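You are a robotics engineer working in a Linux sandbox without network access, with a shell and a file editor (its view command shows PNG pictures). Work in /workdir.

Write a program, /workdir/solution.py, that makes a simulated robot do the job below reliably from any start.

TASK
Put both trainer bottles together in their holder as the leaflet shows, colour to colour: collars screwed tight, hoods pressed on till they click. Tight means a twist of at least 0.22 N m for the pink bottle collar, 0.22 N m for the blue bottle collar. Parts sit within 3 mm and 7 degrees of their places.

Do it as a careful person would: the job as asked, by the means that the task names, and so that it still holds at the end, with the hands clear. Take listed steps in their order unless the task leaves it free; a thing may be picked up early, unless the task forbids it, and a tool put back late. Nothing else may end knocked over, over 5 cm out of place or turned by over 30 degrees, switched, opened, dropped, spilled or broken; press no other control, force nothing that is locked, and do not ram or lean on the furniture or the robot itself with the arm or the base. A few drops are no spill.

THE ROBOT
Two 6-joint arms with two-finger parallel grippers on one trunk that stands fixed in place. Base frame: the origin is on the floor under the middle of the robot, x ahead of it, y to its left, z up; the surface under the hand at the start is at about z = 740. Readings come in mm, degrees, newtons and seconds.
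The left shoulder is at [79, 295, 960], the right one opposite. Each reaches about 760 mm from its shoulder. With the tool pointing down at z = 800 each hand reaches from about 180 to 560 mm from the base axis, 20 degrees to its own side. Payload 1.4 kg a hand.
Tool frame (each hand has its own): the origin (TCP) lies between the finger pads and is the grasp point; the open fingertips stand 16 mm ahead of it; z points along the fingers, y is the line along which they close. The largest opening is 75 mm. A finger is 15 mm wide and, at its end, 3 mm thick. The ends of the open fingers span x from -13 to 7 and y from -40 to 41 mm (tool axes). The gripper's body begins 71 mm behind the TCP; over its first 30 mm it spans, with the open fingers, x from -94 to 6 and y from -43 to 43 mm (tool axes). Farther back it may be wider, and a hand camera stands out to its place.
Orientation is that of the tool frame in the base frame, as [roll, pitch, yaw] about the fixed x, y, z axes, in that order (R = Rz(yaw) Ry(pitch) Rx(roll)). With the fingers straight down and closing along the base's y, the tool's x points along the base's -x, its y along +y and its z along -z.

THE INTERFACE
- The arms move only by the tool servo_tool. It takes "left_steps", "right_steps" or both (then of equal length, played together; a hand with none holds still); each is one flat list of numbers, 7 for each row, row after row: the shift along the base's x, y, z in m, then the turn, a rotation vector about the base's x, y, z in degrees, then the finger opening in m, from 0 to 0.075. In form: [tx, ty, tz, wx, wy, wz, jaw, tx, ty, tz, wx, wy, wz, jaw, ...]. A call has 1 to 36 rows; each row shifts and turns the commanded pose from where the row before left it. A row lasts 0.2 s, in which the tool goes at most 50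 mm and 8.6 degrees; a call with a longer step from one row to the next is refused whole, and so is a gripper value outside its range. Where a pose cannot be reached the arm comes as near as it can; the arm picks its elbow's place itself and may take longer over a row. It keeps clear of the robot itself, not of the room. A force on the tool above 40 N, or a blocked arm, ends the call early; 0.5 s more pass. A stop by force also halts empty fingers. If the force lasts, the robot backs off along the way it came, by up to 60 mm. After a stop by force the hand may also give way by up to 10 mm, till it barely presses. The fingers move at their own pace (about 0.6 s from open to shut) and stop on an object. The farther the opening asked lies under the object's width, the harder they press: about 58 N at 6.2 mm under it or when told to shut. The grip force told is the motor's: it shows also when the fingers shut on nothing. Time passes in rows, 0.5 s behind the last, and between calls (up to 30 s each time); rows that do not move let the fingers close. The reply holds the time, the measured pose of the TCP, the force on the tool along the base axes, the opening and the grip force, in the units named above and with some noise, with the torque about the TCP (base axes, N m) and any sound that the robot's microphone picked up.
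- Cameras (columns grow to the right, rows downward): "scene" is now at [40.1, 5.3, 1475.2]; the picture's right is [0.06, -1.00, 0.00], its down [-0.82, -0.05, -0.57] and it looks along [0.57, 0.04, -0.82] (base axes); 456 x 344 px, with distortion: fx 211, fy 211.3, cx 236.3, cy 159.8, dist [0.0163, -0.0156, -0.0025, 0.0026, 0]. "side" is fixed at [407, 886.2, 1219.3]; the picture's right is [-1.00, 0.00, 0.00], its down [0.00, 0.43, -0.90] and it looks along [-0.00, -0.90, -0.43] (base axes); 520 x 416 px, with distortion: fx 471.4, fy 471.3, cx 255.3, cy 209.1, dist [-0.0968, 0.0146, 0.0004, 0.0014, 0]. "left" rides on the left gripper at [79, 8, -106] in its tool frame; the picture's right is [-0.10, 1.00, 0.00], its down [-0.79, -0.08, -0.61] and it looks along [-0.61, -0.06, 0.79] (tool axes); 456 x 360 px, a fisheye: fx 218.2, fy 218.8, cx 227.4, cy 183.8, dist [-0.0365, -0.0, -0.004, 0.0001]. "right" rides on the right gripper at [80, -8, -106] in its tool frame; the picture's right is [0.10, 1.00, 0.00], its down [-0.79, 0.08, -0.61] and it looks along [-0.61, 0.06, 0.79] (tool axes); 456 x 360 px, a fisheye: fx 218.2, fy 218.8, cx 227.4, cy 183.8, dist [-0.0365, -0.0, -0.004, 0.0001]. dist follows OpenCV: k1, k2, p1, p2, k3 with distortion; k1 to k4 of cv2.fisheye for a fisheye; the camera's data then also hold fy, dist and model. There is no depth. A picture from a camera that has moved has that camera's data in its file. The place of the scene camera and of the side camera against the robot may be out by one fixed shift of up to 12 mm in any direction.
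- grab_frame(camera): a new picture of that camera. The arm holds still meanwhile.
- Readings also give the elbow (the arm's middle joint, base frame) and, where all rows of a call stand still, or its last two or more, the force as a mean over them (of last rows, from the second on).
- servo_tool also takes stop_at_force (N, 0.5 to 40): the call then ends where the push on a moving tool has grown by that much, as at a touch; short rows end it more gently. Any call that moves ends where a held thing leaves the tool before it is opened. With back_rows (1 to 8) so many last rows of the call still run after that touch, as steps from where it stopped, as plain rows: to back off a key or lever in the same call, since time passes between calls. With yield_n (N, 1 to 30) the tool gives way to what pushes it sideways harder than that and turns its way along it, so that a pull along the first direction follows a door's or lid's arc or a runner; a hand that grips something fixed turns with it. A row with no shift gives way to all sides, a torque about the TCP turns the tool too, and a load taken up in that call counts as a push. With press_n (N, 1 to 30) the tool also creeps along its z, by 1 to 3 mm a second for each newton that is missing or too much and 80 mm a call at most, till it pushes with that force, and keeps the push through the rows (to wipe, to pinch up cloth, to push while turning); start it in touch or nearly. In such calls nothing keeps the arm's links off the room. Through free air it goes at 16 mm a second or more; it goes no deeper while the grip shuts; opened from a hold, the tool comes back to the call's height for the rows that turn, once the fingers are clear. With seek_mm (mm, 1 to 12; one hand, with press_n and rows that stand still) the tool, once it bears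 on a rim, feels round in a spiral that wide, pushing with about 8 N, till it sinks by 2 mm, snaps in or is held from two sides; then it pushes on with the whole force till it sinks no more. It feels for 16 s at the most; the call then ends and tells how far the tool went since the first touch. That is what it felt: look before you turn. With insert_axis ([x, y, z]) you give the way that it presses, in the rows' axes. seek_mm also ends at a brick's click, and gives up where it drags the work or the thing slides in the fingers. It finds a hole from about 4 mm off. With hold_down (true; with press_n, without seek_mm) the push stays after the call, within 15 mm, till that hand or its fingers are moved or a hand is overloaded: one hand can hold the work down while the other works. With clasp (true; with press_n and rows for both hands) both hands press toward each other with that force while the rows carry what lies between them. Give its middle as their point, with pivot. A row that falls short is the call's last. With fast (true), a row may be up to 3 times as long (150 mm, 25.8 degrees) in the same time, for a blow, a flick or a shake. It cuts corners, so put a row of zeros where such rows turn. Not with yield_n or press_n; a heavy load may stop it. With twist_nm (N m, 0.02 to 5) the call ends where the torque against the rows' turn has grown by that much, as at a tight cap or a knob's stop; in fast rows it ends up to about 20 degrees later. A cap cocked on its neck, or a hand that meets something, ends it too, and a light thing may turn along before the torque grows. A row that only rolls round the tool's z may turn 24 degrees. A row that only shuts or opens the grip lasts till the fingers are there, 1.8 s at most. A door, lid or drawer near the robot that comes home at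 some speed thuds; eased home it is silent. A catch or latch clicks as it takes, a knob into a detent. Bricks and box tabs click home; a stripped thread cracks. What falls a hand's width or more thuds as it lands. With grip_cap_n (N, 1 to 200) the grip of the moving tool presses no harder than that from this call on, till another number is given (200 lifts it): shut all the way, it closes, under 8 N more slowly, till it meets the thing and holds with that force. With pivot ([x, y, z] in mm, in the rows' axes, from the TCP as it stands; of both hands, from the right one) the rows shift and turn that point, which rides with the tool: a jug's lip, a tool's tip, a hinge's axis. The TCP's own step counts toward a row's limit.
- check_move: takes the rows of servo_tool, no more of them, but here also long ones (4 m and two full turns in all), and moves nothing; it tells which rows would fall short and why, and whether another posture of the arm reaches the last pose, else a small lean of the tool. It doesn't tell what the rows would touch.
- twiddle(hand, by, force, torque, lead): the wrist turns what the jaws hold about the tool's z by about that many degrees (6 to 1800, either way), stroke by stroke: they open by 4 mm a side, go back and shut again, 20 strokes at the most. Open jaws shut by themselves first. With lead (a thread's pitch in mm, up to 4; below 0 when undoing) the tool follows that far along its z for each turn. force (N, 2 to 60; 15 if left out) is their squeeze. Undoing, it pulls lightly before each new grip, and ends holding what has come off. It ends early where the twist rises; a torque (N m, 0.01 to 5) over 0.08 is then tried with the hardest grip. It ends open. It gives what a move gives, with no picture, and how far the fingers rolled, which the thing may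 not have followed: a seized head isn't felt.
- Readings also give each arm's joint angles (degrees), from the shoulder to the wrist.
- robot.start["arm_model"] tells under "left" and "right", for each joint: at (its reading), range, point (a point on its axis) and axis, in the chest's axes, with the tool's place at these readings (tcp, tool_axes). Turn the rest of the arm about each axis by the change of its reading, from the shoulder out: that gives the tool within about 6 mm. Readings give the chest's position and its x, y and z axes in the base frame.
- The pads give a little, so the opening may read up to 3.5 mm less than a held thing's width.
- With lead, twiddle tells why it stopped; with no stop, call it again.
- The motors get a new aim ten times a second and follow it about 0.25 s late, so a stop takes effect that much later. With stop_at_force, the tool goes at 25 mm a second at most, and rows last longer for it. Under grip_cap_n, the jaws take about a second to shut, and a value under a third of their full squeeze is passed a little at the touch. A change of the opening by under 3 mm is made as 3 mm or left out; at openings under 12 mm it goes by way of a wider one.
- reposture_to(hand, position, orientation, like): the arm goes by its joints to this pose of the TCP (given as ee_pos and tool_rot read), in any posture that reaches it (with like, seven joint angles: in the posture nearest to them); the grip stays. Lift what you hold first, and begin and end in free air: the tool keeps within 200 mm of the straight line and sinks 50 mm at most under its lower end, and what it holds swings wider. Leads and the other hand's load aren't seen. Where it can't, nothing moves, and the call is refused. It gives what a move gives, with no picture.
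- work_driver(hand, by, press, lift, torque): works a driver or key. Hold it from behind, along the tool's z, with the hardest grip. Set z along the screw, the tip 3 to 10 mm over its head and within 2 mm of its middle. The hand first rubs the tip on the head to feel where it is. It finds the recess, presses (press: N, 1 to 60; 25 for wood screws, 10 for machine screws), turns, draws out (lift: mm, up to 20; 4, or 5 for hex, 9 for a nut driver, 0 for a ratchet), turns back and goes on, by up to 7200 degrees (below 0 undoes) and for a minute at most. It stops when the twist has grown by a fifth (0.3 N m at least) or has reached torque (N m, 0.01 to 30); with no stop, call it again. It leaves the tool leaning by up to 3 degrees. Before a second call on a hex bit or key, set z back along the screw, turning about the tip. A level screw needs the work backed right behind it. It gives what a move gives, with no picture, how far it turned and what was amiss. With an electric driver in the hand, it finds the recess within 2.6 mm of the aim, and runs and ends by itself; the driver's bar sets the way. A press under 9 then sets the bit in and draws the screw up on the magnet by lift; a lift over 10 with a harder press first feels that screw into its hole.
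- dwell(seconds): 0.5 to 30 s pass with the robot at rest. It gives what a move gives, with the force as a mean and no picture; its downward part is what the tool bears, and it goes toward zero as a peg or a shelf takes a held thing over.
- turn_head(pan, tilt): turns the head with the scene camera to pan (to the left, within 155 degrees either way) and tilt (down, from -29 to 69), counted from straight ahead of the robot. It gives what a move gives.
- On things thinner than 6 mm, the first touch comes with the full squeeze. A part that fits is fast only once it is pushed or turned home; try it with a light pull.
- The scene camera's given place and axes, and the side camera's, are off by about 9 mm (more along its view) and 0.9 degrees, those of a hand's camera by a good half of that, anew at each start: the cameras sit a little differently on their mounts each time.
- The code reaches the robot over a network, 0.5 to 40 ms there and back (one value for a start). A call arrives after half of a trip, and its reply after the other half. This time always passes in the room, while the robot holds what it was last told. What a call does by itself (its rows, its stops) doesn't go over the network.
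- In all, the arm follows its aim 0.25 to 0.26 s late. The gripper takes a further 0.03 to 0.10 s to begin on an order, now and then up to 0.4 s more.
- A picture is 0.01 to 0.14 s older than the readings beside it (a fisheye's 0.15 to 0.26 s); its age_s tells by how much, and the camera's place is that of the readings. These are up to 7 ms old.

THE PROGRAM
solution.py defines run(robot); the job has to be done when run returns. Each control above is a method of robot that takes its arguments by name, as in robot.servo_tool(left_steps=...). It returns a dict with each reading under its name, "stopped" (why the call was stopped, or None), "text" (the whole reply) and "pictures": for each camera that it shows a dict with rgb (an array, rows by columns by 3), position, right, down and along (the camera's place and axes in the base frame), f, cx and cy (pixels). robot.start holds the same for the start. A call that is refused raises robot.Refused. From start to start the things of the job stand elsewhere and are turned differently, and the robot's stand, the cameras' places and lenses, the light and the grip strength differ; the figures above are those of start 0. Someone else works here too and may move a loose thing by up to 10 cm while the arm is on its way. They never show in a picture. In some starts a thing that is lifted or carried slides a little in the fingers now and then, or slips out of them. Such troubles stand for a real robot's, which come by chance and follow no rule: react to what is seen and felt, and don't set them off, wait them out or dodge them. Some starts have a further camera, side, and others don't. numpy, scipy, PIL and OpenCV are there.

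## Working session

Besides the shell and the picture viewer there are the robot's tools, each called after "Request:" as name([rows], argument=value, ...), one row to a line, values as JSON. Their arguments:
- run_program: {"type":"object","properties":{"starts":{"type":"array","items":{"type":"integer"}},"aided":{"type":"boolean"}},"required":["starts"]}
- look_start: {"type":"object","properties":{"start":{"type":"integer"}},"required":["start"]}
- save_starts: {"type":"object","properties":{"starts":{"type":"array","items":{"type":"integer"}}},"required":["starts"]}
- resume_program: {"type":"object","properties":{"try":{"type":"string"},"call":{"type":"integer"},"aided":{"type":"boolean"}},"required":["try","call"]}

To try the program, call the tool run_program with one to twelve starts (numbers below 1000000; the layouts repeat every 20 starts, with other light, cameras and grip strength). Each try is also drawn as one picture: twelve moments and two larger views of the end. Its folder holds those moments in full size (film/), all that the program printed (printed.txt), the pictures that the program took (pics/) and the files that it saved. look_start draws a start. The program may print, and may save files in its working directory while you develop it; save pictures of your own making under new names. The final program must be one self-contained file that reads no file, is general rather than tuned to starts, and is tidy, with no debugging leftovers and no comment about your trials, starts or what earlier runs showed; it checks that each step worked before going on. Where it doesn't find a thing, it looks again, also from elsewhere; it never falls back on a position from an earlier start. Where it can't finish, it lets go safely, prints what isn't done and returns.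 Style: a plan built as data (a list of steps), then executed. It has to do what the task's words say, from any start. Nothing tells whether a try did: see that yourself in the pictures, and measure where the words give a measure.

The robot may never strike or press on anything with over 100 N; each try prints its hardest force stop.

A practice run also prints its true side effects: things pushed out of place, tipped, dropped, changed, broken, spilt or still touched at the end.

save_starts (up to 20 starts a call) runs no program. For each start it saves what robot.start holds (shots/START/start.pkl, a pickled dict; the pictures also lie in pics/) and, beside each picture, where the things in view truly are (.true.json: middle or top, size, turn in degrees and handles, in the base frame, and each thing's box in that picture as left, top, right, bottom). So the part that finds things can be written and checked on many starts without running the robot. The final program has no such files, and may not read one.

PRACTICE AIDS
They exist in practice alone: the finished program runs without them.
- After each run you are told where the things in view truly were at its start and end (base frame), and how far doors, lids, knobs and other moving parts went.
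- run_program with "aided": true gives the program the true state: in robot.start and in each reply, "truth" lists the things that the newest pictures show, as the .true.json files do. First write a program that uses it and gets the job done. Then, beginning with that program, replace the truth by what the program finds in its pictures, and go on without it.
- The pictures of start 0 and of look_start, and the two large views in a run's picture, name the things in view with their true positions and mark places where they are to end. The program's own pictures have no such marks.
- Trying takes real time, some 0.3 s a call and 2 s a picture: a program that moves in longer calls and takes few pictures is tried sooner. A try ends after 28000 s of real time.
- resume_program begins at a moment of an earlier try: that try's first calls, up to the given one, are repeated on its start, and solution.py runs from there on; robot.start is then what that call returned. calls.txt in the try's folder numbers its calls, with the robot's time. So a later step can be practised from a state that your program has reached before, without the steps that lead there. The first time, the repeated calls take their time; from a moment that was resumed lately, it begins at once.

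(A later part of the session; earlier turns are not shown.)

```bash
cd /workdir; ls; wc -l src/*; cat build.py
```

```text
build.py
caltest.py
dev
e1.py
e2.py
e3.py
e4.py
e5.py
e6.py
ed.py
errfit.py
errfit2.py
fingfit.py
fitk.py
kin.py
lk.py
pics
runs
sfm.py
shapefit.py
shapefit2.py
shots
show.py
solution.py
src
start0
t_K.py
t_all.sh
t_ar.py
t_ar2.py
t_arm.py
t_body.py
t_bz.py
t_calls.py
t_chk.py
t_chk2.py
t_chk3.py
t_col.py
t_col2.py
t_dr.py
t_drift.py
t_find.py
t_gr.py
t_hd.py
t_hd2.py
t_hold.py
t_hold2.py
t_hold3.py
t_ins.py
t_jump.py
t_k.py
t_lag.py
t_lag2.py
t_leaf.py
t_mock.py
t_moved.py
t_ov.py
t_pic.py
t_plan.py
t_play.py
t_pq.py
t_pr.py
t_pt.py
t_pw.py
t_pw2.py
t_pw3.py
t_pz.py
t_res.py
t_scr.py
t_sd.py
t_seat.py
t_st.py
t_st2.py
t_stiff.py
t_stiff2.py
t_sv.py
t_sv2.py
t_tg.py
t_two.py
t_wb.py
t_wf.py
t_wg.py
t_wr.py
t_z.py
t_z2.py
t_zoom.py
tl.py
up.py
v
  189 src/a_geometry.py
  242 src/b_arm.py
  302 src/c_shapes.py
  264 src/d_world.py
  365 src/e_planner.py
  213 src/f_rig.py
  448 src/g_skills.py
 2023 total
import glob,sys
src=''.join(open(f).read() for f in sorted(glob.glob('/workdir/src/[a-z]_*.py'))).rstrip()+'\n'
open('/workdir/dev/sol.py','w').write(src)
if len(sys.argv)>1 and sys.argv[1]=='final': open('/workdir/solution.py','w').write(src)
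elif len(sys.argv)>1: open('/workdir/solution.py','w').write(src+'\n\n'+''.join(open(f).read() for f in sys.argv[1:]))
```

```bash
cd /workdir; cat src/g_skills.py
```

```text
# ---------------------------------------------------------------- the job

IN_GRIP = np.r_[np.radians([1., 2., 1.5]), 1.3, .6, 1.3]
PITCH, RESISTANCE, TWIST = 3., .19, .38
TWIST_GRIP, PUSH_GRIP, HOLDS = 60, 36, (16, 21, 26, 32, 40)
START_PUSH, SCREW_PUSH, WRING_PUSHES, PUSH_STEP, MOST_PUSH = 9., 18., (23., 27., 30.), 4., 33.
MISSES = [(0, 0, 0), (0, 0, 0), (1.2, 0, 0), (-.6, 1, 0), (-.6, -1, 0), (0, 0, 0)]


class Worker(Rig):
    """The steps of the job and the moves that they are made of."""

    def watch(self, hands, *parts):
        """The best support for one of the parts in the hands' pictures; full if they can't show any."""
        return max((seen[part] for seen in map(self.look, hands) for part in parts if part in seen), default=1.)

    def offset(self, part):
        return part.pose.p - self.world.seat(part).p

    def squeezing(self, hand, width):
        return abs(self.arms[hand].jaw - width) < 5 and self.reading[hand + "_grip_force"] > 2

    def post(self, way, part):
        """Sets the other hand where its camera sees the seat and it is out of the way."""
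        world, how, seat = self.world, HANDLING[part.kind], self.world.seat(part).p
        tools = [way.tool(seat + UP * rise) for rise in np.linspace(0, how.clear + 20, 6)]
        tools += [way.tool(seat + UP * rise, turned) for turned in range(way.stroke, 0, -20) for rise in (0, 40)]
        visits = [self.postures(way.hand, tool) for tool in tools] + [self.arms[way.hand].q]
        stack, hand = [world.parts[part.colour, "well"], *world.stack(part.colour)], OTHER[way.hand]
        post = plan_view(world, hand, seat + UP * how.rim, heading(way.tool(seat, way.stroke / 2)), visits, stack)
        self.withdraw(hand)
        self.jaw[hand] = OPEN
        self.travel(hand, rest_posture(hand) if post is None else post)

    def still_there(self, hand, part):
        """Tells whether the hand's camera shows a standing part (or its stack) at its place, or a little beside it."""
        if part.fitted:
            return self.watch([hand], *self.world.stack(part.colour)) > SURE
        self.world.loosen([part], spread(1, 2, 2, 1))
        return (self.watch([hand], part) > SEEN
                or self.world.refit([self.shoot(hand)], part, [levelled(part.pose)], spread(1, 8, 6, 2), SEEN))

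    def approach(self, hand, part, grip, way_in):
        """Brings the tool to a pose in a part's frame by sight, along the way in, or round the part if it is at it."""
        arm, stops = self.arms[hand], 0

        def goal(share):
            return (levelled(part.pose) @ grip).moved(share * way_in)

        start, end = (wrap(heading(tool) - bearing(hand, part.pose.p), 360) for tool in (arm.tool(), goal(0)))
        angles = np.radians(np.linspace(start - end, 0, int(abs(end - start) / 7.7) + 2))
        swing = [goal(0).turned(rz(angle), part.pose.p).moved(3 * UP) for angle in angles]
        if hand in self.way_out and arm.tool().apart(swing[0]) < 12:
            self.glide(hand, *swing, pace=ROW_SHIFT)
        else:
            self.travel(hand, self.postures(hand, goal(1)))
            if not self.still_there(hand, part):
                raise Stuck(f"the {part} is not where it was")
            self.way_out[hand] = goal(1)
            self.glide(hand, goal(.5))
            if not self.still_there(hand, part):
                raise Stuck(f"the {part} is not where it was")
            stops += bool(self.glide(hand, goal(0), pace=10, stop_at_force=10))
        self.way_out[hand] = goal(1)
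        self.look(hand)
        for _ in range(3):
            if stops < 2 and norm(arm.tool().p - goal(0).p) > 1.5:
                stops += bool(self.glide(hand, goal(0), stop_at_force=10))
        if norm(arm.tool().p - goal(0).p) > 6:
            raise Stuck(f"the {hand} hand does not get to the {part}")

    def shut(self, hand, part, force):
        """Shuts the fingers on a part, higher up if they meet something wider."""
        width = HANDLING[part.kind].width
        for _ in range(3):
            if part.kind in SOFT:
                self.fingers(hand, width + 5, 200)
                self.fingers(hand, width - 3)
            else:
                self.fingers(hand, 0, force)
            if self.squeezing(hand, width):
                return
            wider = self.arms[hand].jaw > width
            self.fingers(hand, opening(part))
            if not wider:
                break
            self.glide(hand, self.arms[hand].tool().moved(2 * UP))
        raise Stuck(f"the fingers did not get the {part}")

    def grasp(self, hand, part, grip, rise, force):
        """Gets a part between the fingers; from then on it goes with the hand."""
        arm = self.arms[hand]
        self.jaw[hand] = opening(part)
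        self.approach(hand, part, grip, rise * UP)
        self.shut(hand, part, force)
        place = arm.tool().inverse() @ part.pose
        place.p -= (place.apply(UP * HANDLING[part.kind].grasp)[1]) * np.array([0, 1, 0])
        self.world.put(part, place, IN_GRIP, arm)

    def release(self, part, pose, deviations):
        hand = part.arm.hand
        self.fingers(hand, opening(part))
        self.world.put(part, pose, deviations)
        self.way_out[hand] = self.arms[hand].tool().moved(UP * (part.shape.top - HANDLING[part.kind].grasp + 30))

    def holding(self, part):
        """Tells by the fingers and by sight whether a part is still in the hand, and how it sits there."""
        hand, how = part.arm.hand, HANDLING[part.kind]
        if not self.squeezing(hand, how.width):
            return False
        self.world.loosen([part], IN_GRIP)
        if self.watch([hand], part) > SURE:
            return True
        tool = part.arm.tool()
        guesses = [part.pose.turned(expm(tool.R[:, 1] * np.radians(swing)), tool.apply(PINCH)).moved(-slid * UP)
                   for swing in (0, -12, 12, -25, 25) for slid in (0, 5, 10)]
        shots = [self.shoot(either) for either in SIDE]
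        return (self.world.refit(shots, part, guesses, spread(5, 5, 4, 4), SURE)
                or self.world.refit(shots, part, guesses[:1], spread(3, 3, 2, 2), SEEN))

    def check_hold(self, part):
        if not self.holding(part):
            raise Stuck(f"the {part} has left the hand")

    def hand_pose(self, part, height):
        """The tool pose that holds the part upright at a height over its seat."""
        seat, pose = self.world.seat(part), part.pose
        yaw = pose.yaw + (wrap(seat.yaw - pose.yaw, np.pi) if part.kind == "ring" else 0)
        return Pose(rz(yaw), seat.p + UP * height) @ part.place.inverse()

    def bring(self, part, height):
        """Moves a held part to a height over its seat and looks at it from both hands."""
        hand = part.arm.hand
        self.glide(hand, self.hand_pose(part, height), pace=10)
        if self.watch([hand, OTHER[hand]], part) < SURE:
            self.check_hold(part)

    def line_up(self, part, height, tolerance):
        for _ in range(3):
            self.bring(part, height)
            if norm(self.offset(part)[:2]) < tolerance and self.offset(part)[2] > height - 3 and part.pose.lean < 2:
                break

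    def take(self, part):
        hand, tilt, grip = plan_take(self.world, part, self.tried[part])
        self.withdraw(hand)
        self.grasp(hand, part, grip, lift_of(self.world, part), HANDLING[part.kind].force)
        self.tried[part].append((hand, tilt))
        self.withdraw(hand)
        self.check_hold(part)

    def carry(self, part):
        """Takes a held part to above its seat and makes sure that the seat is there."""
        world, hand = self.world, part.arm.hand
        way = plan_put(world, hand, part, part.place.inverse())
        if way.merit == -np.inf:
            self.put_back(part)
            raise Stuck(f"no way to the seat of the {part} with this grip")
        self.post(way, part)
        world.unsettle()
        host = [world.parts[part.colour, "well"], *world.stack(part.colour)][-1]
        seen = [self.look(OTHER[hand])]
        self.travel(hand, self.postures(hand, way.tool(world.seat(part).p + UP * (HANDLING[part.kind].clear + 20))))
        self.check_hold(part)
        seen.append(self.look(hand))
        if max((s[host] for s in seen if host in s), default=1) < SEEN:
            raise Stuck(f"the {host} is not where it was")
        return way

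    def put_on(self, part):
        """Lines a held part up over its seat and lowers it; where it catches, it is lifted and aimed anew."""
        how, hand = HANDLING[part.kind], part.arm.hand
        self.way_out[hand] = self.hand_pose(part, how.clear + 20)
        if how.clear > how.mouth + 10:
            self.line_up(part, how.clear + 5, 3)
        self.bring(part, how.mouth + 12)
        for miss in MISSES:
            self.line_up(part, how.mouth + 4, 1.4)
            self.sink(hand, self.hand_pose(part, how.drop).moved(miss))
            self.world.loosen([part], IN_GRIP)
            self.world.unsettle()
            self.watch(SIDE, part)
            if self.offset(part)[2] < how.rest:
                return
        raise Stuck(f"the {part} does not go on")

    def put_back(self, part):
        """Sets a held part down where it was taken from, or else where it is."""
        arm, rise = part.arm, HANDLING[part.kind].lift + 10
        goal = self.taken_from[part] @ part.place.inverse()
        try:
            self.travel(arm.hand, self.postures(arm.hand, goal.moved(UP * rise)))
        except Stuck:
            goal = arm.tool().moved(UP * (self.taken_from[part].p - part.pose.p))
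        with suppress(Stuck):
            self.sink(arm.hand, goal)
        self.release(part, part.pose, spread(3, 3, 2, 2))

    def fit(self, part):
        """Step: puts a part on its seat; a collar is started on its thread and a hood is pressed till it clicks."""
        if not part.arm:
            self.taken_from[part] = levelled(part.pose)
            self.take(part)
        way = self.carry(part)
        self.heard = ""
        self.put_on(part)
        if part.kind == "hood":
            self.press(part)
        part.fitted, hand, seat = True, way.hand, self.world.seat(part).p
        if part.kind == "collar":
            return self.twist(part, way.stroke, START_PUSH)
        self.release(part, Pose(part.pose.R, np.r_[part.pose.p[:2], seat[2]]), spread(3, 3, 1.5, 2))
        self.withdraw(hand)
        support, offset = self.watch(SIDE, part), self.offset(part)
        if part.kind != "hood" and (support < SEEN or norm(offset[:2]) > 2.6 or offset[2] > 3.5 or part.pose.lean > 6):
            part.fitted = False
            raise Stuck(f"the {part} does not sit right")

    def press(self, hood):
        """Pushes a held hood down till it clicks. The soft wrist would slide it aside, which each step makes up for."""
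        hand = hood.arm.hand
        self.fingers(hand, 0, PUSH_GRIP)
        q = self.postures(hand, self.hand_pose(hood, self.offset(hood)[2]))
        unseen = self.give(hand) * torques(hand, q)
        step = forward(hand, q)[0].gap(forward(hand, q - PUSH_STEP * (COMPLIANCE * torques(hand, q) + unseen))[0])
        for _ in range(14):
            push = self.reading[hand + "_contact_force"][2]
            if "snap" in self.heard or push > MOST_PUSH or self.offset(hood)[2] < -6:
                break
            aside = read_pose(self.reading, hand).gap(forward(hand, q - push * unseen)[0]) * [1, 1, 1, 1, 1, 0]
            self.send({hand: between(self.aim[hand], self.aim[hand].nudged(step + .8 * aside), 2)}, rest=2)
        self.relax(hand)
        self.world.unsettle()
        if "snap" not in self.heard:
            raise Stuck(f"the {hood} has not clicked")

    def spiral(self, collar, degrees, pace):
        """The tool's poses for turning a held collar clockwise down its thread."""
        height, axis = self.offset(collar)[2], self.world.seat(collar).p
        start, angles = self.hand_pose(collar, height), np.linspace(0, degrees, int(degrees / pace) + 2)
        return [start.turned(rz(-np.radians(a)), axis).moved(-UP * np.clip(height, 0, PITCH * a / 360)) for a in angles]

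    def let_collar_go(self, collar):
        pose = upright(self.world.seat(collar).p + UP * max(self.offset(collar)[2], 0))
        self.relax(collar.arm.hand)
        self.release(collar, pose, spread(.5, 1, .5, 1.2))
        self.world.unsettle(2)

    def twist(self, collar, degrees, push):
        """Turns a held collar and lets it go; the push keeps the bottle from turning while the thread runs freely."""
        path = self.spiral(collar, degrees, 7.7)
        stretches = [path[:2]] + [path[k:k + 7] for k in range(2, len(path), 7)]
        for stopped in self.bear(collar.arm.hand, stretches, push, twist_nm=.3):
            if stopped:
                break
        self.let_collar_go(collar)

    def grasp_collar(self, collar, way, turned=0.):
        grip = levelled(collar.pose).inverse() @ way.tool(collar.pose.p, turned)
        self.grasp(way.hand, collar, grip, 45, TWIST_GRIP)

    def handles(self, colour, hand):
        """The direction of a ring's handles in degrees, by sight; if they hardly show, a hand looks from elsewhere."""
        world, ring = self.world, self.world.parts[colour, "ring"]
        for attempt, least in enumerate((SURE, SURE, SEEN)):
            if attempt:
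                seat, stack = world.seat(ring).p, [world.parts[colour, "well"], *world.stack(colour)]
                sight = np.degrees(azimuth(seat - self.arms[hand].camera().p))
                post = plan_view(world, hand, seat - 20 * UP, sight, None, stack)
                self.travel(hand, rest_posture(hand) if post is None else post)
            shots = [self.shoot(either) for either in SIDE]
            for shot in shots:
                world.observe(shot, [part for part in world.known() if part is not ring])
            guesses = [upright(world.seat(ring).p, degrees) for degrees in range(0, 180, 6)]
            if world.refit(shots, ring, guesses, spread(1, 6, 1.5, 1.5), least):
                for shot in shots:
                    world.observe(shot, [ring])
                return np.degrees(ring.pose.yaw)
        raise Stuck(f"the handles of the {ring} don't show")

    def screw_down(self, collar):
        """Step: screws a collar down till the bottle turns along with it."""
        way = plan_strokes(self.world, collar)
        self.post(way, collar)
        before = self.handles(collar.colour, way.hand)
        for _ in range(int(1400 / way.stroke)):
            self.grasp_collar(collar, way)
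            self.twist(collar, way.stroke, SCREW_PUSH)
            after = self.handles(collar.colour, way.hand)
            if (before - after + 15) % 180 - 15 > .7 * way.stroke and self.offset(collar)[2] < 2:
                return
            before = after
        if self.offset(collar)[2] > 2:
            raise Stuck(f"the {collar} does not go down its thread")

    def turn_bottle(self, collar, direction, tolerance):
        """Turns a bottle by its collar, always the tightening way, till the handles point in a direction (degrees)."""
        way = plan_strokes(self.world, collar)
        for stroke in range(12):
            error = (self.handles(collar.colour, way.hand) - direction + tolerance) % 180 - tolerance
            if error < tolerance:
                return
            if not stroke:
                self.post(way, collar)
            turn = min(error, way.stroke)
            self.grasp_collar(collar, way, (way.stroke - turn) / 2)
            self.twist(collar, turn, 2)
        raise Stuck(f"the {collar.colour} bottle does not turn as it should")

    def torque(self, hand, axis):
        """The twist on a hand about an upright line, N m."""
        lever = (self.arms[hand].tool().p - axis) / 1000
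        return self.reading[hand + "_wrist_torque"][2] + np.cross(lever, self.reading[hand + "_contact_force"])[2]

    def tighten(self, collar):
        """Step: one hand holds the bottle while the other one tightens its collar."""
        world, bottle = self.world, self.world.parts[collar.colour, "bottle"]
        hold, way = plan_tightening(world, collar)
        self.turn_bottle(collar, hold.spin, 10)
        for hand in SIDE:
            self.withdraw(hand)
            self.jaw[hand] = opening(collar)
        self.travel(way.hand, self.postures(way.hand, way.tool(collar.pose.p + 45 * UP)))
        tool = hold.tool(bottle.pose.p)
        grip = levelled(bottle.pose).inverse() @ tool
        for push in WRING_PUSHES:
            for _ in range(10):
                self.approach(hold.hand, bottle, grip, -SIDE_APPROACH * tool.R[:, 2])
                self.grasp_collar(collar, way)
                tight, binds = self.wring(collar, way, push)
                self.fingers(hold.hand, opening(bottle))
                self.let_collar_go(collar)
                if tight and (not binds or push == WRING_PUSHES[-1]):
                    self.withdraw(way.hand)
                    return self.withdraw(hold.hand)
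                if binds:
                    break
        raise Stuck(f"the {collar} does not get tight")

    def wring(self, collar, way, push):
        """Bears down on a held collar, takes the bottle with the other hand and turns by one stroke at most.

        The thread runs freely only under a firm push and a light hold, so the hold grows only when the bottle slips.
        Tells whether the full twist is felt, and whether the thread binds: a collar that is home turns back easily.
        """
        holder, axis = OTHER[way.hand], self.world.seat(collar).p
        start, angle = self.hand_pose(collar, self.offset(collar)[2]), 0.
        steps = self.bear(way.hand, iter(lambda: [start.turned(rz(-np.radians(angle)), axis)], None), push, rest=3)

        def turn(*shifts):
            """Turns by each of so many degrees; the twist that the two hands then feel."""
            nonlocal angle
            for shift in shifts:
                angle += shift
                next(steps)
            return (self.torque(way.hand, axis) - self.torque(holder, axis)) / 2

        turn(0, 0)
        self.shut(holder, self.world.parts[collar.colour, "bottle"], HOLDS[0])
        self.world.unsettle()
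        while turn(3) < RESISTANCE:
            if angle > way.stroke:
                return False, False
        binds = turn(-3.5, -3.5) < -RESISTANCE
        holds, twist, end = iter(HOLDS[1:]), turn(3), angle + 12
        while twist < TWIST and angle < end:
            before, twist = twist, turn(1 if twist > RESISTANCE else 2)
            if before > RESISTANCE and twist < min(before + .04, TWIST):
                self.fingers(holder, 0, next(holds, HOLDS[-1]))
        return twist >= TWIST, binds

    def align(self, ring):
        """Step: turns a bottle till its handles lie along the holder."""
        collar = self.world.parts[ring.colour, "collar"]
        self.turn_bottle(collar, np.degrees(self.world.seat(ring).yaw), 2.5)

    def check(self, hood):
        """Step: makes sure that a finished bottle still wears its hood and has its handles along the holder."""
        collar = self.world.parts[hood.colour, "collar"]
        self.post(plan_strokes(self.world, collar), collar)
        self.world.unsettle()
        if self.watch(SIDE, hood) < SEEN:
            raise Stuck(f"the {hood} is not on its bottle")
        self.turn_bottle(collar, np.degrees(self.world.seat(hood).yaw), 4)

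    def recover(self):
        """After a mishap: keeps what is safely in a hand, lets go of the rest, and looks where things are."""
        for part in self.world.known():
            if part.arm and part.fitted:
                self.let_collar_go(part)
            elif part.arm and not self.squeezing(part.arm.hand, HANDLING[part.kind].width):
                self.fingers(part.arm.hand, OPEN)
                part.place = part.arm = None
        for hand, arm in self.arms.items():
            if not load_balls(self.world, arm) and self.jaw[hand] == 0 and arm.jaw > 5:
                self.fingers(hand, min(OPEN, arm.jaw + 15))
        for hand in SIDE:
            self.withdraw(hand)
        self.search()

    def finish(self):
        """Sets down whatever is still in a hand and takes both hands clear."""
        for part in self.world.known():
            if part.arm:
                self.put_back(part)
        for hand in SIDE:
            self.withdraw(hand)
        for hand in SIDE:
            self.travel(hand, rest_posture(hand))


PLAN = ([("fit", colour, kind) for kind in ("bottle", "ring", "straw", "teat") for colour in COLOURS]
        + [(action, colour, kind) for colour in COLOURS
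           for action, kind in (("fit", "collar"), ("screw_down", "collar"), ("tighten", "collar"), ("align", "ring"))]
        + [(action, colour, "hood") for action in ("fit", "check") for colour in COLOURS])
TRIES = 5


def execute(worker, plan, done):
    """Works through the plan. A step that fails is tried again, and so is one whose part has come off."""
    parts, failures = worker.world.parts, dict.fromkeys(plan, 0)
    while len(done) < len(plan) and max(failures.values()) < TRIES:
        step = action, colour, kind = next(step for step in plan if step not in done)
        try:
            if failures[step]:
                worker.recover()
                done -= {other for other in done if not parts[other[1:]].fitted}
                if step != next(other for other in plan if other not in done):
                    continue
            for part in (parts[colour, kind], parts["pink", "well"], parts["blue", "well"]):
                if part.place is None:
                    raise Stuck(f"the {part} has not been found")
            getattr(worker, action)(parts[colour, kind])
            done.add(step)
        except Exception as trouble:
            failures[step] += 1
            print(f"{action} {colour} {kind}: {trouble}")


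def run(robot):
    worker, done = Worker(robot), set()
    for phase in (worker.survey, lambda: execute(worker, PLAN, done), worker.finish):
        try:
            phase()
        except Exception as trouble:
            print(f"Held up: {trouble}")
    left = [" ".join(step).replace("_", " ") for step in PLAN if step not in done]
    print("Not done: " + ", ".join(left) if left else "Both bottles are put together.")
```

```bash
cd /workdir; cat src/f_rig.py; cat dev/hooks.py; cat dev/x12.py
```

```text
# ---------------------------------------------------------------- moving and looking

SURVEY = [(330, 330, 960, 0, 5), (300, 430, 955, -35, 25), (440, 400, 950, -75, 5),
          (420, 230, 955, -45, 35), (400, 135, 950, -10, 15), (330, 190, 960, 45, 20)]
SEARCH_SHIFTS = [(10., 0., 10.), (70., 20., 15.), (-30., 50., 10.)]
ROW_SHIFT, ROW_TURN, ROW_ELBOW, CALL_ROWS = 45., np.radians(8.), np.radians(4.), 36
MOST_LAG = np.repeat([np.radians(2.5), 5.], 3)
COMPLIANCE = 1 / np.array([600., 600., 350., 22., 22., 22.])


def between(a, b, count):
    """So many poses in even steps from a to b, without a."""
    gap = a.gap(b)
    return [a.nudged(gap * (k + 1) / count) for k in range(count)]


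def torques(hand, q):
    """N m on the joints for each newton that pushes the fingers upward."""
    tool, points, axes = forward(hand, q)
    return np.cross(axes, tool.apply(PINCH) - points)[:, 2] / 1000


class Rig:
    """The robot with what it knows: sends rows to the arms and feeds their pictures to the world."""

    def __init__(self, robot):
        self.robot, self.world = robot, World(robot.start)
        self.arms = self.world.arms
        self.aim = {hand: read_pose(robot.start, hand) for hand in SIDE}
        self.jaw = dict.fromkeys(SIDE, OPEN)
        self.reading, self.way_out, self.taken_from, self.heard = {}, {}, {}, ""
        self.tried = {part: [] for part in self.world.parts.values()}
        self.shifts = itertools.cycle(np.array(SEARCH_SHIFTS))
        self.note(robot.start)

    def note(self, reply):
        self.reading = {**self.reading, **reply}
        self.heard += str(reply.get("heard") or "")
        for hand, arm in self.arms.items():
            arm.q, arm.jaw = read_joints(self.reading, hand), self.reading[hand + "_gripper_width"]
            exact = inverse(hand, read_pose(self.reading, hand))
            if exact is not None and abs(exact - arm.q).max() < .003:
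                arm.q = exact

    def send(self, paths, rest=1, **options):
        """Plays each hand's poses (as the motors read them), then rests some rows; tells why it stopped, if it did."""
        lines = {hand: [self.aim[hand]] for hand in paths}
        for hand, line in lines.items():
            for pose in paths[hand]:
                gap = line[-1].gap(pose)
                line += between(line[-1], pose, int(max(norm(gap[3:]) / ROW_SHIFT, norm(gap[:3]) / ROW_TURN)) + 1)
        count = max(len(line) for line in lines.values()) - 1 + rest
        for first in range(0, count, CALL_ROWS):
            last = min(count, first + CALL_ROWS)
            stretches = {hand: (line + line[-1:] * count)[first:last + 1] for hand, line in lines.items()}
            reply = self.robot.servo_tool(**{hand + "_steps": self.rows(hand, stretches[hand]) for hand in paths},
                                          **options)
            self.note(reply)
            for hand, stretch in stretches.items():
                self.aim[hand] = self.reached(hand, stretch) if reply["stopped"] else stretch[-1]
            if reply["stopped"]:
                return reply["stopped"]
            if "out of reach" in reply["text"] and [hand for hand in paths if self.astray(hand)]:
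                return "out of reach"
        return None

    def rows(self, hand, poses):
        steps = [a.gap(b) for a, b in zip(poses, poses[1:])]
        return np.round([[*step[3:] / 1000, *np.degrees(step[:3]), self.jaw[hand] / 1000] for step in steps],
                        7).ravel().tolist()

    def reached(self, hand, poses):
        """A stop leaves the command on the rows' line, as far along as the tool got."""
        here = read_pose(self.reading, hand)
        return min(poses[:1] + [p for a, b in zip(poses, poses[1:]) for p in between(a, b, 8)], key=here.apart)

    def astray(self, hand):
        """Tells whether a free hand is farther from its aim than it can lag; if so, the aim is taken from the hand."""
        here = read_pose(self.reading, hand)
        lost = here.apart(self.aim[hand]) > 13
        if lost:
            self.aim[hand] = here
        return lost

    def sweep(self, hand, way):
        """Poses for the rows along a way of postures, gentle at both ends."""
        fine = np.concatenate([np.linspace(a, b, 16, endpoint=False) for a, b in zip(way, way[1:])] + [way[-1:]])
        poses = [forward(hand, q)[0] for q in fine]
        gaps = np.array([a.gap(b) for a, b in zip(poses, poses[1:])])
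        effort = np.max([norm(gaps[:, 3:]) / 40, norm(gaps[:, :3]) / np.radians(7.3),
                         abs(np.diff(fine, axis=0)).max(1) / np.radians(7)], 0)
        along = np.r_[0, np.cumsum(effort + 1e-9)]
        shares = np.r_[.45, np.ones(int(along[-1])), .6, .25].cumsum()
        marks = shares / shares[-1] * along[-1]
        return [forward(hand, np.array([np.interp(m, along, joint) for joint in fine.T]))[0] for m in marks]

    def postures(self, hand, pose):
        q = self.arms[hand].joints_for(pose)
        if joint_room(q) < -4:
            raise Stuck(f"out of the {hand} arm's reach")
        return q

    def withdraw(self, hand):
        """Takes a hand that is close to its work back the way it came."""
        if hand in self.way_out:
            self.glide(hand, self.way_out.pop(hand), pace=15)

    def travel(self, hand, goal):
        """Takes the arm to a posture by a free way, if need be after clearing the other arm away."""
        self.withdraw(hand)
        jaw, other = max(self.arms[hand].jaw, self.jaw[hand]), OTHER[hand]
        try:
            space = Space(self.world, hand, jaw)
            if space.clearance(goal) < min(5, Space(self.world, hand, jaw, others=[]).clearance(goal)):
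                raise Stuck("the other arm is in the way")
            way = space.route(goal)
        except Stuck:
            self.withdraw(other)
            self.follow(other, Space(self.world, other, OPEN).route(rest_posture(other)))
            way = Space(self.world, hand, jaw).route(goal)
        if norm(goal - way[0]) > .02:
            self.follow(hand, way)

    def follow(self, hand, way):
        stopped = self.send({hand: self.sweep(hand, way)})
        self.astray(hand)
        if stopped or norm(read_pose(self.reading, hand).p - forward(hand, way[-1])[0].p) > 25:
            raise Stuck(f"the {hand} arm did not get through: {stopped}")

    def lag(self, hand):
        """By how much the command has to lie beyond the tool, as far as that will last."""
        return .85 * np.clip(read_pose(self.reading, hand).gap(self.aim[hand]), -MOST_LAG, MOST_LAG)

    def glide(self, hand, *goals, pace=20., **options):
        """Moves the tool straight through true poses, pace mm a row, allowing for the arm's present lag."""
        line, lag, q = [self.aim[hand]], self.lag(hand), self.arms[hand].q
        for goal in goals:
            q, last = self.postures(hand, goal), q
            target = forward(hand, q)[0].nudged(lag)
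            rows = max(norm(target.p - line[-1].p) / pace, abs(q[2] - last[2]) / ROW_ELBOW)
            line += between(line[-1], target, int(rows) + 1)
        return self.send({hand: line[1:]}, **options)

    def sink(self, hand, goal):
        """Lowers the tool to a pose in short stages, till it is there or has twice been held up."""
        arm, stalls = self.arms[hand], 0
        while stalls < 2 and (above := arm.tool().p[2] - goal.p[2]) > 1.5:
            stage = [goal.moved(UP * height) for height in (above, max(above - 9, 0))]
            self.glide(hand, *stage, pace=3, stop_at_force=6)
            stalls += arm.tool().p[2] - goal.p[2] > above - 2.5

    def give(self, hand):
        """How far the joints give to a torque without their readings showing it."""
        return np.r_[0, self.arms[hand].x[Arm.SAG], 0]

    def bear(self, hand, stretches, push, **options):
        """Moves a hand that grips its work through stretches of true poses, one a row, pushing down with so many N.

        After each stretch it corrects the push by what it feels, and yields why it was stopped, if it was.
        """
        lag, more = self.lag(hand), 0.
        for stretch in stretches:
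            sag = (push + more) * COMPLIANCE + push * self.give(hand)
            postures = [self.postures(hand, pose) for pose in stretch]
            rows = [forward(hand, q - sag * torques(hand, q))[0].nudged(lag) for q in postures]
            yield self.send({hand: rows}, **options)
            more = np.clip(more + .6 * (push - self.reading[hand + "_contact_force"][2]), -5, 8)

    def relax(self, hand):
        """Takes the strain out of an arm, so that it doesn't spring when the fingers open."""
        self.send({hand: between(self.aim[hand], read_pose(self.reading, hand), 2)})

    def fingers(self, hand, jaw, force=None):
        self.jaw[hand] = jaw
        if self.send({hand: []}, rest=3, **({"grip_cap_n": force} if force else {})):
            self.send({hand: []}, rest=3)

    def shoot(self, hand):
        arm = self.arms[hand]
        return Shot(arm, self.robot.grab_frame(camera=hand)["pictures"][hand]["rgb"], arm.q, arm.jaw)

    def look(self, hand):
        return self.world.observe(self.shoot(hand))

    def tour(self, shift):
        """Pictures of the table from several sides, each hand over its own half."""
        shots = []
        for x, y, z, yaw, tilt in SURVEY:
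            goals = {}
            for hand, side in SIDE.items():
                place = (np.array([x, y, z + 100 * bool(load_balls(self.world, self.arms[hand]))]) + shift) * [1, side, 1]
                goal = inverse(hand, Pose(pointing(side * yaw, tilt), place))
                goals[hand] = goal if joint_room(goal) > 0 else self.arms[hand].q
            for hand in goals if self.world.known() and not shots else ():
                self.travel(hand, goals[hand])
            self.send({hand: self.sweep(hand, [self.arms[hand].q, goal]) for hand, goal in goals.items()})
            shots += [self.shoot(hand) for hand in SIDE]
        return shots

    def survey(self):
        """Looks the table over, calibrates the arms and finds the parts."""
        world, shots = self.world, self.tour(np.zeros(3))
        world.calibrate(shots)
        world.find(shots, list(world.parts.values()), standing, 8)
        for shot in shots:
            world.observe(shot)
        for kind in ("straw", "teat"):
            world.sort_by_colour(kind)
        world.note_fixtures()

    def search(self):
        """Looks the table over again, each time from other places."""
        self.world.recheck(self.tour(next(self.shifts)))
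# ---- development harness
import pickle, os, time, sys, traceback
np.set_printoptions(precision=1, suppress=True, linewidth=200)
def P(*a):
    with open('out.txt','a') as f: print(*a,file=f)
class Proxy:
    """Counts the calls and logs them."""
    def __init__(s,robot,n=0): s.r=robot; s.start=robot.start; s.Refused=robot.Refused; s.n=n; s.truth=None; s.t=0; pickle.dump(robot.start,open('start.pkl','wb'))
    def __getattr__(s,name):
        def call(**kw):
            r=getattr(s.r,name)(**kw); s.n+=1
            if r.get('truth'): s.truth=r['truth']
            s.t=r.get('time_s',s.t)
            e={k:v for k,v in r.items() if k not in('pictures','text','arm_model')}
            if name=='grab_frame': e['png']=cv2.imencode('.png',r['pictures'][kw['camera']]['rgb'])[1]
            else: e['text']=r.get('text')
            with open('calls.pkl','ab') as f: pickle.dump((s.n,name,kw,e),f)
            if r.get('stopped'): P('   STOP',s.n,r['stopped'])
            if r.get('heard'): P('   HEARD',s.n,r['heard'])
            if name!='grab_frame':
                odd=[l for l in (r.get('text') or '').split('\n') if not l.startswith(('left_','right_','time_s','chest','head pan','stops so far','left joints','right joints','heard'))]
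                if odd: P('   TEXT',s.n,odd)
            return r
        return call
def freeze(w):
    return dict(x={h:a.x.copy() for h,a in w.arms.items()},q={h:(a.q.copy(),a.jaw) for h,a in w.arms.items()},cov=w.cov.astype(np.float64),last={a.hand:q for a,q in w.last_seen.items()},
        parts={k:(None if p.place is None else (p.place.R.copy(),p.place.p.copy()),p.arm.hand if p.arm else None,p.fitted,w.slot[p].start) for k,p in w.parts.items()},
        stands={(p.colour,p.kind):s for p,s in w.stands.items()},back=w.back,trays={c:(t.R,t.p) for c,t in w.trays.items()},wb={h:a.white_balance for h,a in w.arms.items()},mount={h:(a.nominal_mount.R,a.nominal_mount.p) for h,a in w.arms.items()})
def thaw(w,d):
    for h,a in w.arms.items():
        a.x=d['x'][h].copy(); a.q,a.jaw=d['q'][h]; a.white_balance=d['wb'][h]; a.nominal_mount=Pose(*d['mount'][h]); w.last_seen[a]=d['last'][h]
    for k,p in w.parts.items():
        pl,h,p.fitted,st=d['parts'][k]; p.place=None if pl is None else Pose(pl[0].copy(),pl[1].copy()); p.arm=w.arms[h] if h else None; w.slot[p]=slice(st,st+6)
    if d['cov'] is not None: w.cov=d['cov'].copy()
    w.stands={w.parts[k]:s for k,s in d['stands'].items()}; w.back=d['back']; w.trays={c:Pose(*t) for c,t in d.get('trays',{}).items()}
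def truth_of(T,part):
    key={'well':'holder','teat':'wide teat','straw':'straw','bottle':part.colour+' trainer','ring':part.colour+' handle','collar':part.colour+' bottle collar','hood':part.colour+' teat hood'}[part.kind]
    T=[t for t in T or [] if key in t['name']]
    if not T: return None
    t=min(T,key=lambda t:norm(np.array(t['centre'])-part.pose.p)); c=np.array(t['centre'],float)
    if part.kind=='well': c=c+rz(np.radians(t['yaw']))[:,0]*(-65 if part.colour=='pink' else 65)
    return c,t
class Dev:
    def save_state(s,tag):
        pickle.dump(dict(n=s.robot.n,world=freeze(s.world),aim={h:(a.R,a.p) for h,a in s.aim.items()},jaw=dict(s.jaw),way_out={h:(a.R,a.p) for h,a in s.way_out.items()},taken={(p.colour,p.kind):(a.R,a.p) for p,a in s.taken_from.items()},heard=s.heard,extra=getattr(s,'extra',None)),open(f'state_{tag}.pkl','wb')); P(f'#### state {tag} call {s.robot.n} t={s.robot.t}')
    def load_state(s,path):
        d=pickle.load(open(path,'rb')); thaw(s.world,d['world']); s.aim={h:Pose(*a) for h,a in d['aim'].items()}; s.jaw=d['jaw']; s.robot.n=d['n']; s.extra=d['extra']; s.note(s.robot.start)
        s.way_out={h:Pose(*a) for h,a in d.get('way_out',{}).items()}; s.taken_from={s.world.parts[k]:Pose(*a) for k,a in d.get('taken',{}).items()}; s.heard=d.get('heard','')
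    def look(s,hand):
        shot=s.shoot(hand); before=freeze(s.world); before['cov']=before['cov'].astype(np.float32); sup=s.world.observe(shot); after=freeze(s.world); after['cov']=None
        with open('looks.pkl','ab') as f: pickle.dump((s.robot.n,hand,before,after,{(p.colour,p.kind):v for p,v in sup.items()}),f)
        txt=''
        for p in s.world.known():
            if p.arm and all(q.place is not None for q in s.world.parts.values() if q.kind in('well','bottle')):
                seat=s.world.seat(p); txt+=f' | held {p.kind} {sup.get(p,-1):.2f} in {p.place.p} lean {p.pose.lean:.1f} off {p.pose.p-seat.p}'
                a,b=truth_of(s.robot.truth,p),truth_of(s.robot.truth,s.world.parts[p.colour,'well' if p.kind=='bottle' else 'bottle'])
                if a and b: txt+=f" true {(a[0]-b[0])[:2]} z{a[1]['foot_top_z']} t{a[1]['tilt']}"
        P(f'  look {s.robot.n} {hand[0]}',' '.join(f'{p.colour[0]}{p.kind[:2]}{v*10:.0f}' for p,v in sup.items()),txt)
        return sup
    def report(s,colour=None):
        for p in s.world.known():
            a=truth_of(s.robot.truth,p)
            if colour is None or p.colour==colour and (p.fitted or p.kind=='well'):
                P('     ',p,p.pose.p,f'lean {p.pose.lean:.1f} yaw {np.degrees(p.pose.yaw):.0f}',*(() if a is None else ('true',a[0],a[1]['foot_top_z'],a[1]['yaw'],a[1]['tilt'])))
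    def status(s,hand,tag=''):
        m=read_pose(s.reading,hand); g=m.gap(s.aim[hand]); r=s.reading
        P(f'   {tag} n{s.robot.n} z {s.arms[hand].tool().p[2]:.1f} lag {g[3:]} {np.degrees(g[:3])} F {r[hand+"_contact_force"]} T {r[hand+"_wrist_torque"]} w {r[hand+"_gripper_width"]} g {r[hand+"_grip_force"]}')
    def yaws(s,c,kinds=KINDS):
        out=''
        for k in kinds:
            p=s.world.parts[c,k]; a=p.place is not None and truth_of(s.robot.truth,p)
            if a and (p.fitted or p.arm or k=='well'): out+=f" {k[:2]} {a[0]} y{a[1]['yaw']:.0f} t{a[1]['tilt']}"
        P('     T',out)
def resumed(cls,robot,d,tag):
    now=robot.start; p=Proxy(robot); p.start=pickle.load(open(f'/workdir/runs/{d}/start.pkl','rb')); pickle.dump(p.start,open('start.pkl','wb'))
    s=cls(p); p.start=now; s.load_state(f'/workdir/runs/{d}/state_{tag}.pkl'); return s
CAP=700; TRIES=3
class Late(BaseException): pass
def number():
    import re
    m=re.search(r'(\d+)$',os.getcwd()); return int(m.group(1)) if m else 0
class X(Dev,Worker):
    watched=None
    def send(s,paths,rest=1,**kw):
        if s.robot.t>CAP: raise Late()
        out=Worker.send(s,paths,rest,**kw)
        if s.watched:
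            collar,h=s.watched; o=OTHER[h]; r=s.reading; ax=s.world.seat(collar).p
            s.log.append((s.robot.n,r[o+'_gripper_width'],r[o+'_grip_force'],r[h+'_contact_force'][2],round(float(s.torque(h,ax)),2),round(float(-s.torque(o,ax)),2),s.rel(collar.colour)[0]))
        return out
    def fingers(s,hand,jaw,force=None):
        Worker.fingers(s,hand,jaw,force); s.status(hand,f'fingers {hand} {jaw} {force}')
    def sink(s,hand,goal):
        Worker.sink(s,hand,goal); s.status(hand,f'sunk to {goal.p[2]:.1f}')
    def handles(s,colour,hand):
        y=Worker.handles(s,colour,hand); P('  handles',round(y,1)); s.yaws(colour,('well','bottle','ring','teat','collar')); return y
    def let_collar_go(s,collar):
        s.status(collar.arm.hand,'twisted'); Worker.let_collar_go(s,collar)
    def rel(s,c):
        a=[truth_of(s.robot.truth,s.world.parts[c,k]) for k in ('bottle','collar','teat','ring')]
        if not all(a[:2]): return (None,None,None)
        return tuple(None if x is None else int((x[1]['yaw']-a[0][1]['yaw'])%360) for x in a[1:])
    def logged_wring(s,collar,way,push,tag):
        s.watched,s.log=(collar,way.hand),[]
        try: out=Worker.wring(s,collar,way,push)
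        finally: s.watched=None
        P('  wring',tag,push,repr(s.log),tuple(map(bool,out))); return out
    def wring(s,collar,way,push):
        out=s.logged_wring(collar,way,push,'std')
        if EXPERIMENT and out[0] and not out[1]: s.experiment(collar,way,push)
        return out
    def again(s,collar,way,turned=0):
        s.fingers(OTHER[way.hand],70); s.let_collar_go(collar); s.grasp_collar(collar,way,turned)
    def experiment(s,collar,way,push):
        h,o=way.hand,OTHER[way.hand]; axis=s.world.seat(collar).p
        s.again(collar,way,12); start=s.spiral(collar,0,1)[0]
        path=[start.turned(rz(np.radians(a)),axis) for a in (0,0,*range(1,11))]
        s.watched,s.log=(collar,h),[]
        steps=s.bear(h,[[t] for t in path],push,rest=3); list(itertools.islice(steps,2)); s.fingers(o,0,12); s.fingers(o,0,FIRM_HOLD); list(steps); s.watched=None
        P('  wring undo',push,repr(s.log),())
        s.again(collar,way); s.logged_wring(collar,way,push,'redo')
        for p in (8,15,24):
            s.again(collar,way); start=s.spiral(collar,0,1)[0]; s.watched,s.log=(collar,h),[]
            list(s.bear(h,[[start],[start]],p,rest=3))
            for f in (12,20,30,40,60): s.fingers(o,0,f)
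            s.watched=None; P('  wring margin',p,repr(s.log),())
    def recover(s):
        P('  RECOVER',s.robot.n); Worker.recover(s); s.report()
def logged(name):
    def f(s,part):
        P(f'===== {name} {part} call {s.robot.n} t={s.robot.t} cpu={time.process_time():.0f}')
        try: getattr(Worker,name)(s,part)
        except Exception as e: P('  FAIL',name,part,e,'' if isinstance(e,Stuck) else traceback.format_exc()); s.save_state(f'fail_{name}_{part.colour}_{part.kind}_{s.robot.n}'); raise
        s.yaws(part.colour); s.save_state(f'{name}_{part.colour}_{part.kind}')
    return f
for _n in ('fit','screw_down','tighten','align','check'): setattr(X,_n,logged(_n))
EXPERIMENT=True
def run(robot):
    s,done=X(Proxy(robot)),set()
    colour=COLOURS[number()//3%2]
    plan=[p for p in PLAN if (p[1]==colour or p[2]=='bottle') and p[2]!='hood' and p[0]!='align']
    try:
        s.survey(); s.save_state('survey'); s.report()
        execute(s,plan,done)
        s.finish()
    except Late: print('late')
    except Exception: P(traceback.format_exc()); print(traceback.format_exc()[-300:])
    print('left',len(plan)-len(done),'t',s.robot.t,'calls',s.robot.n)
```

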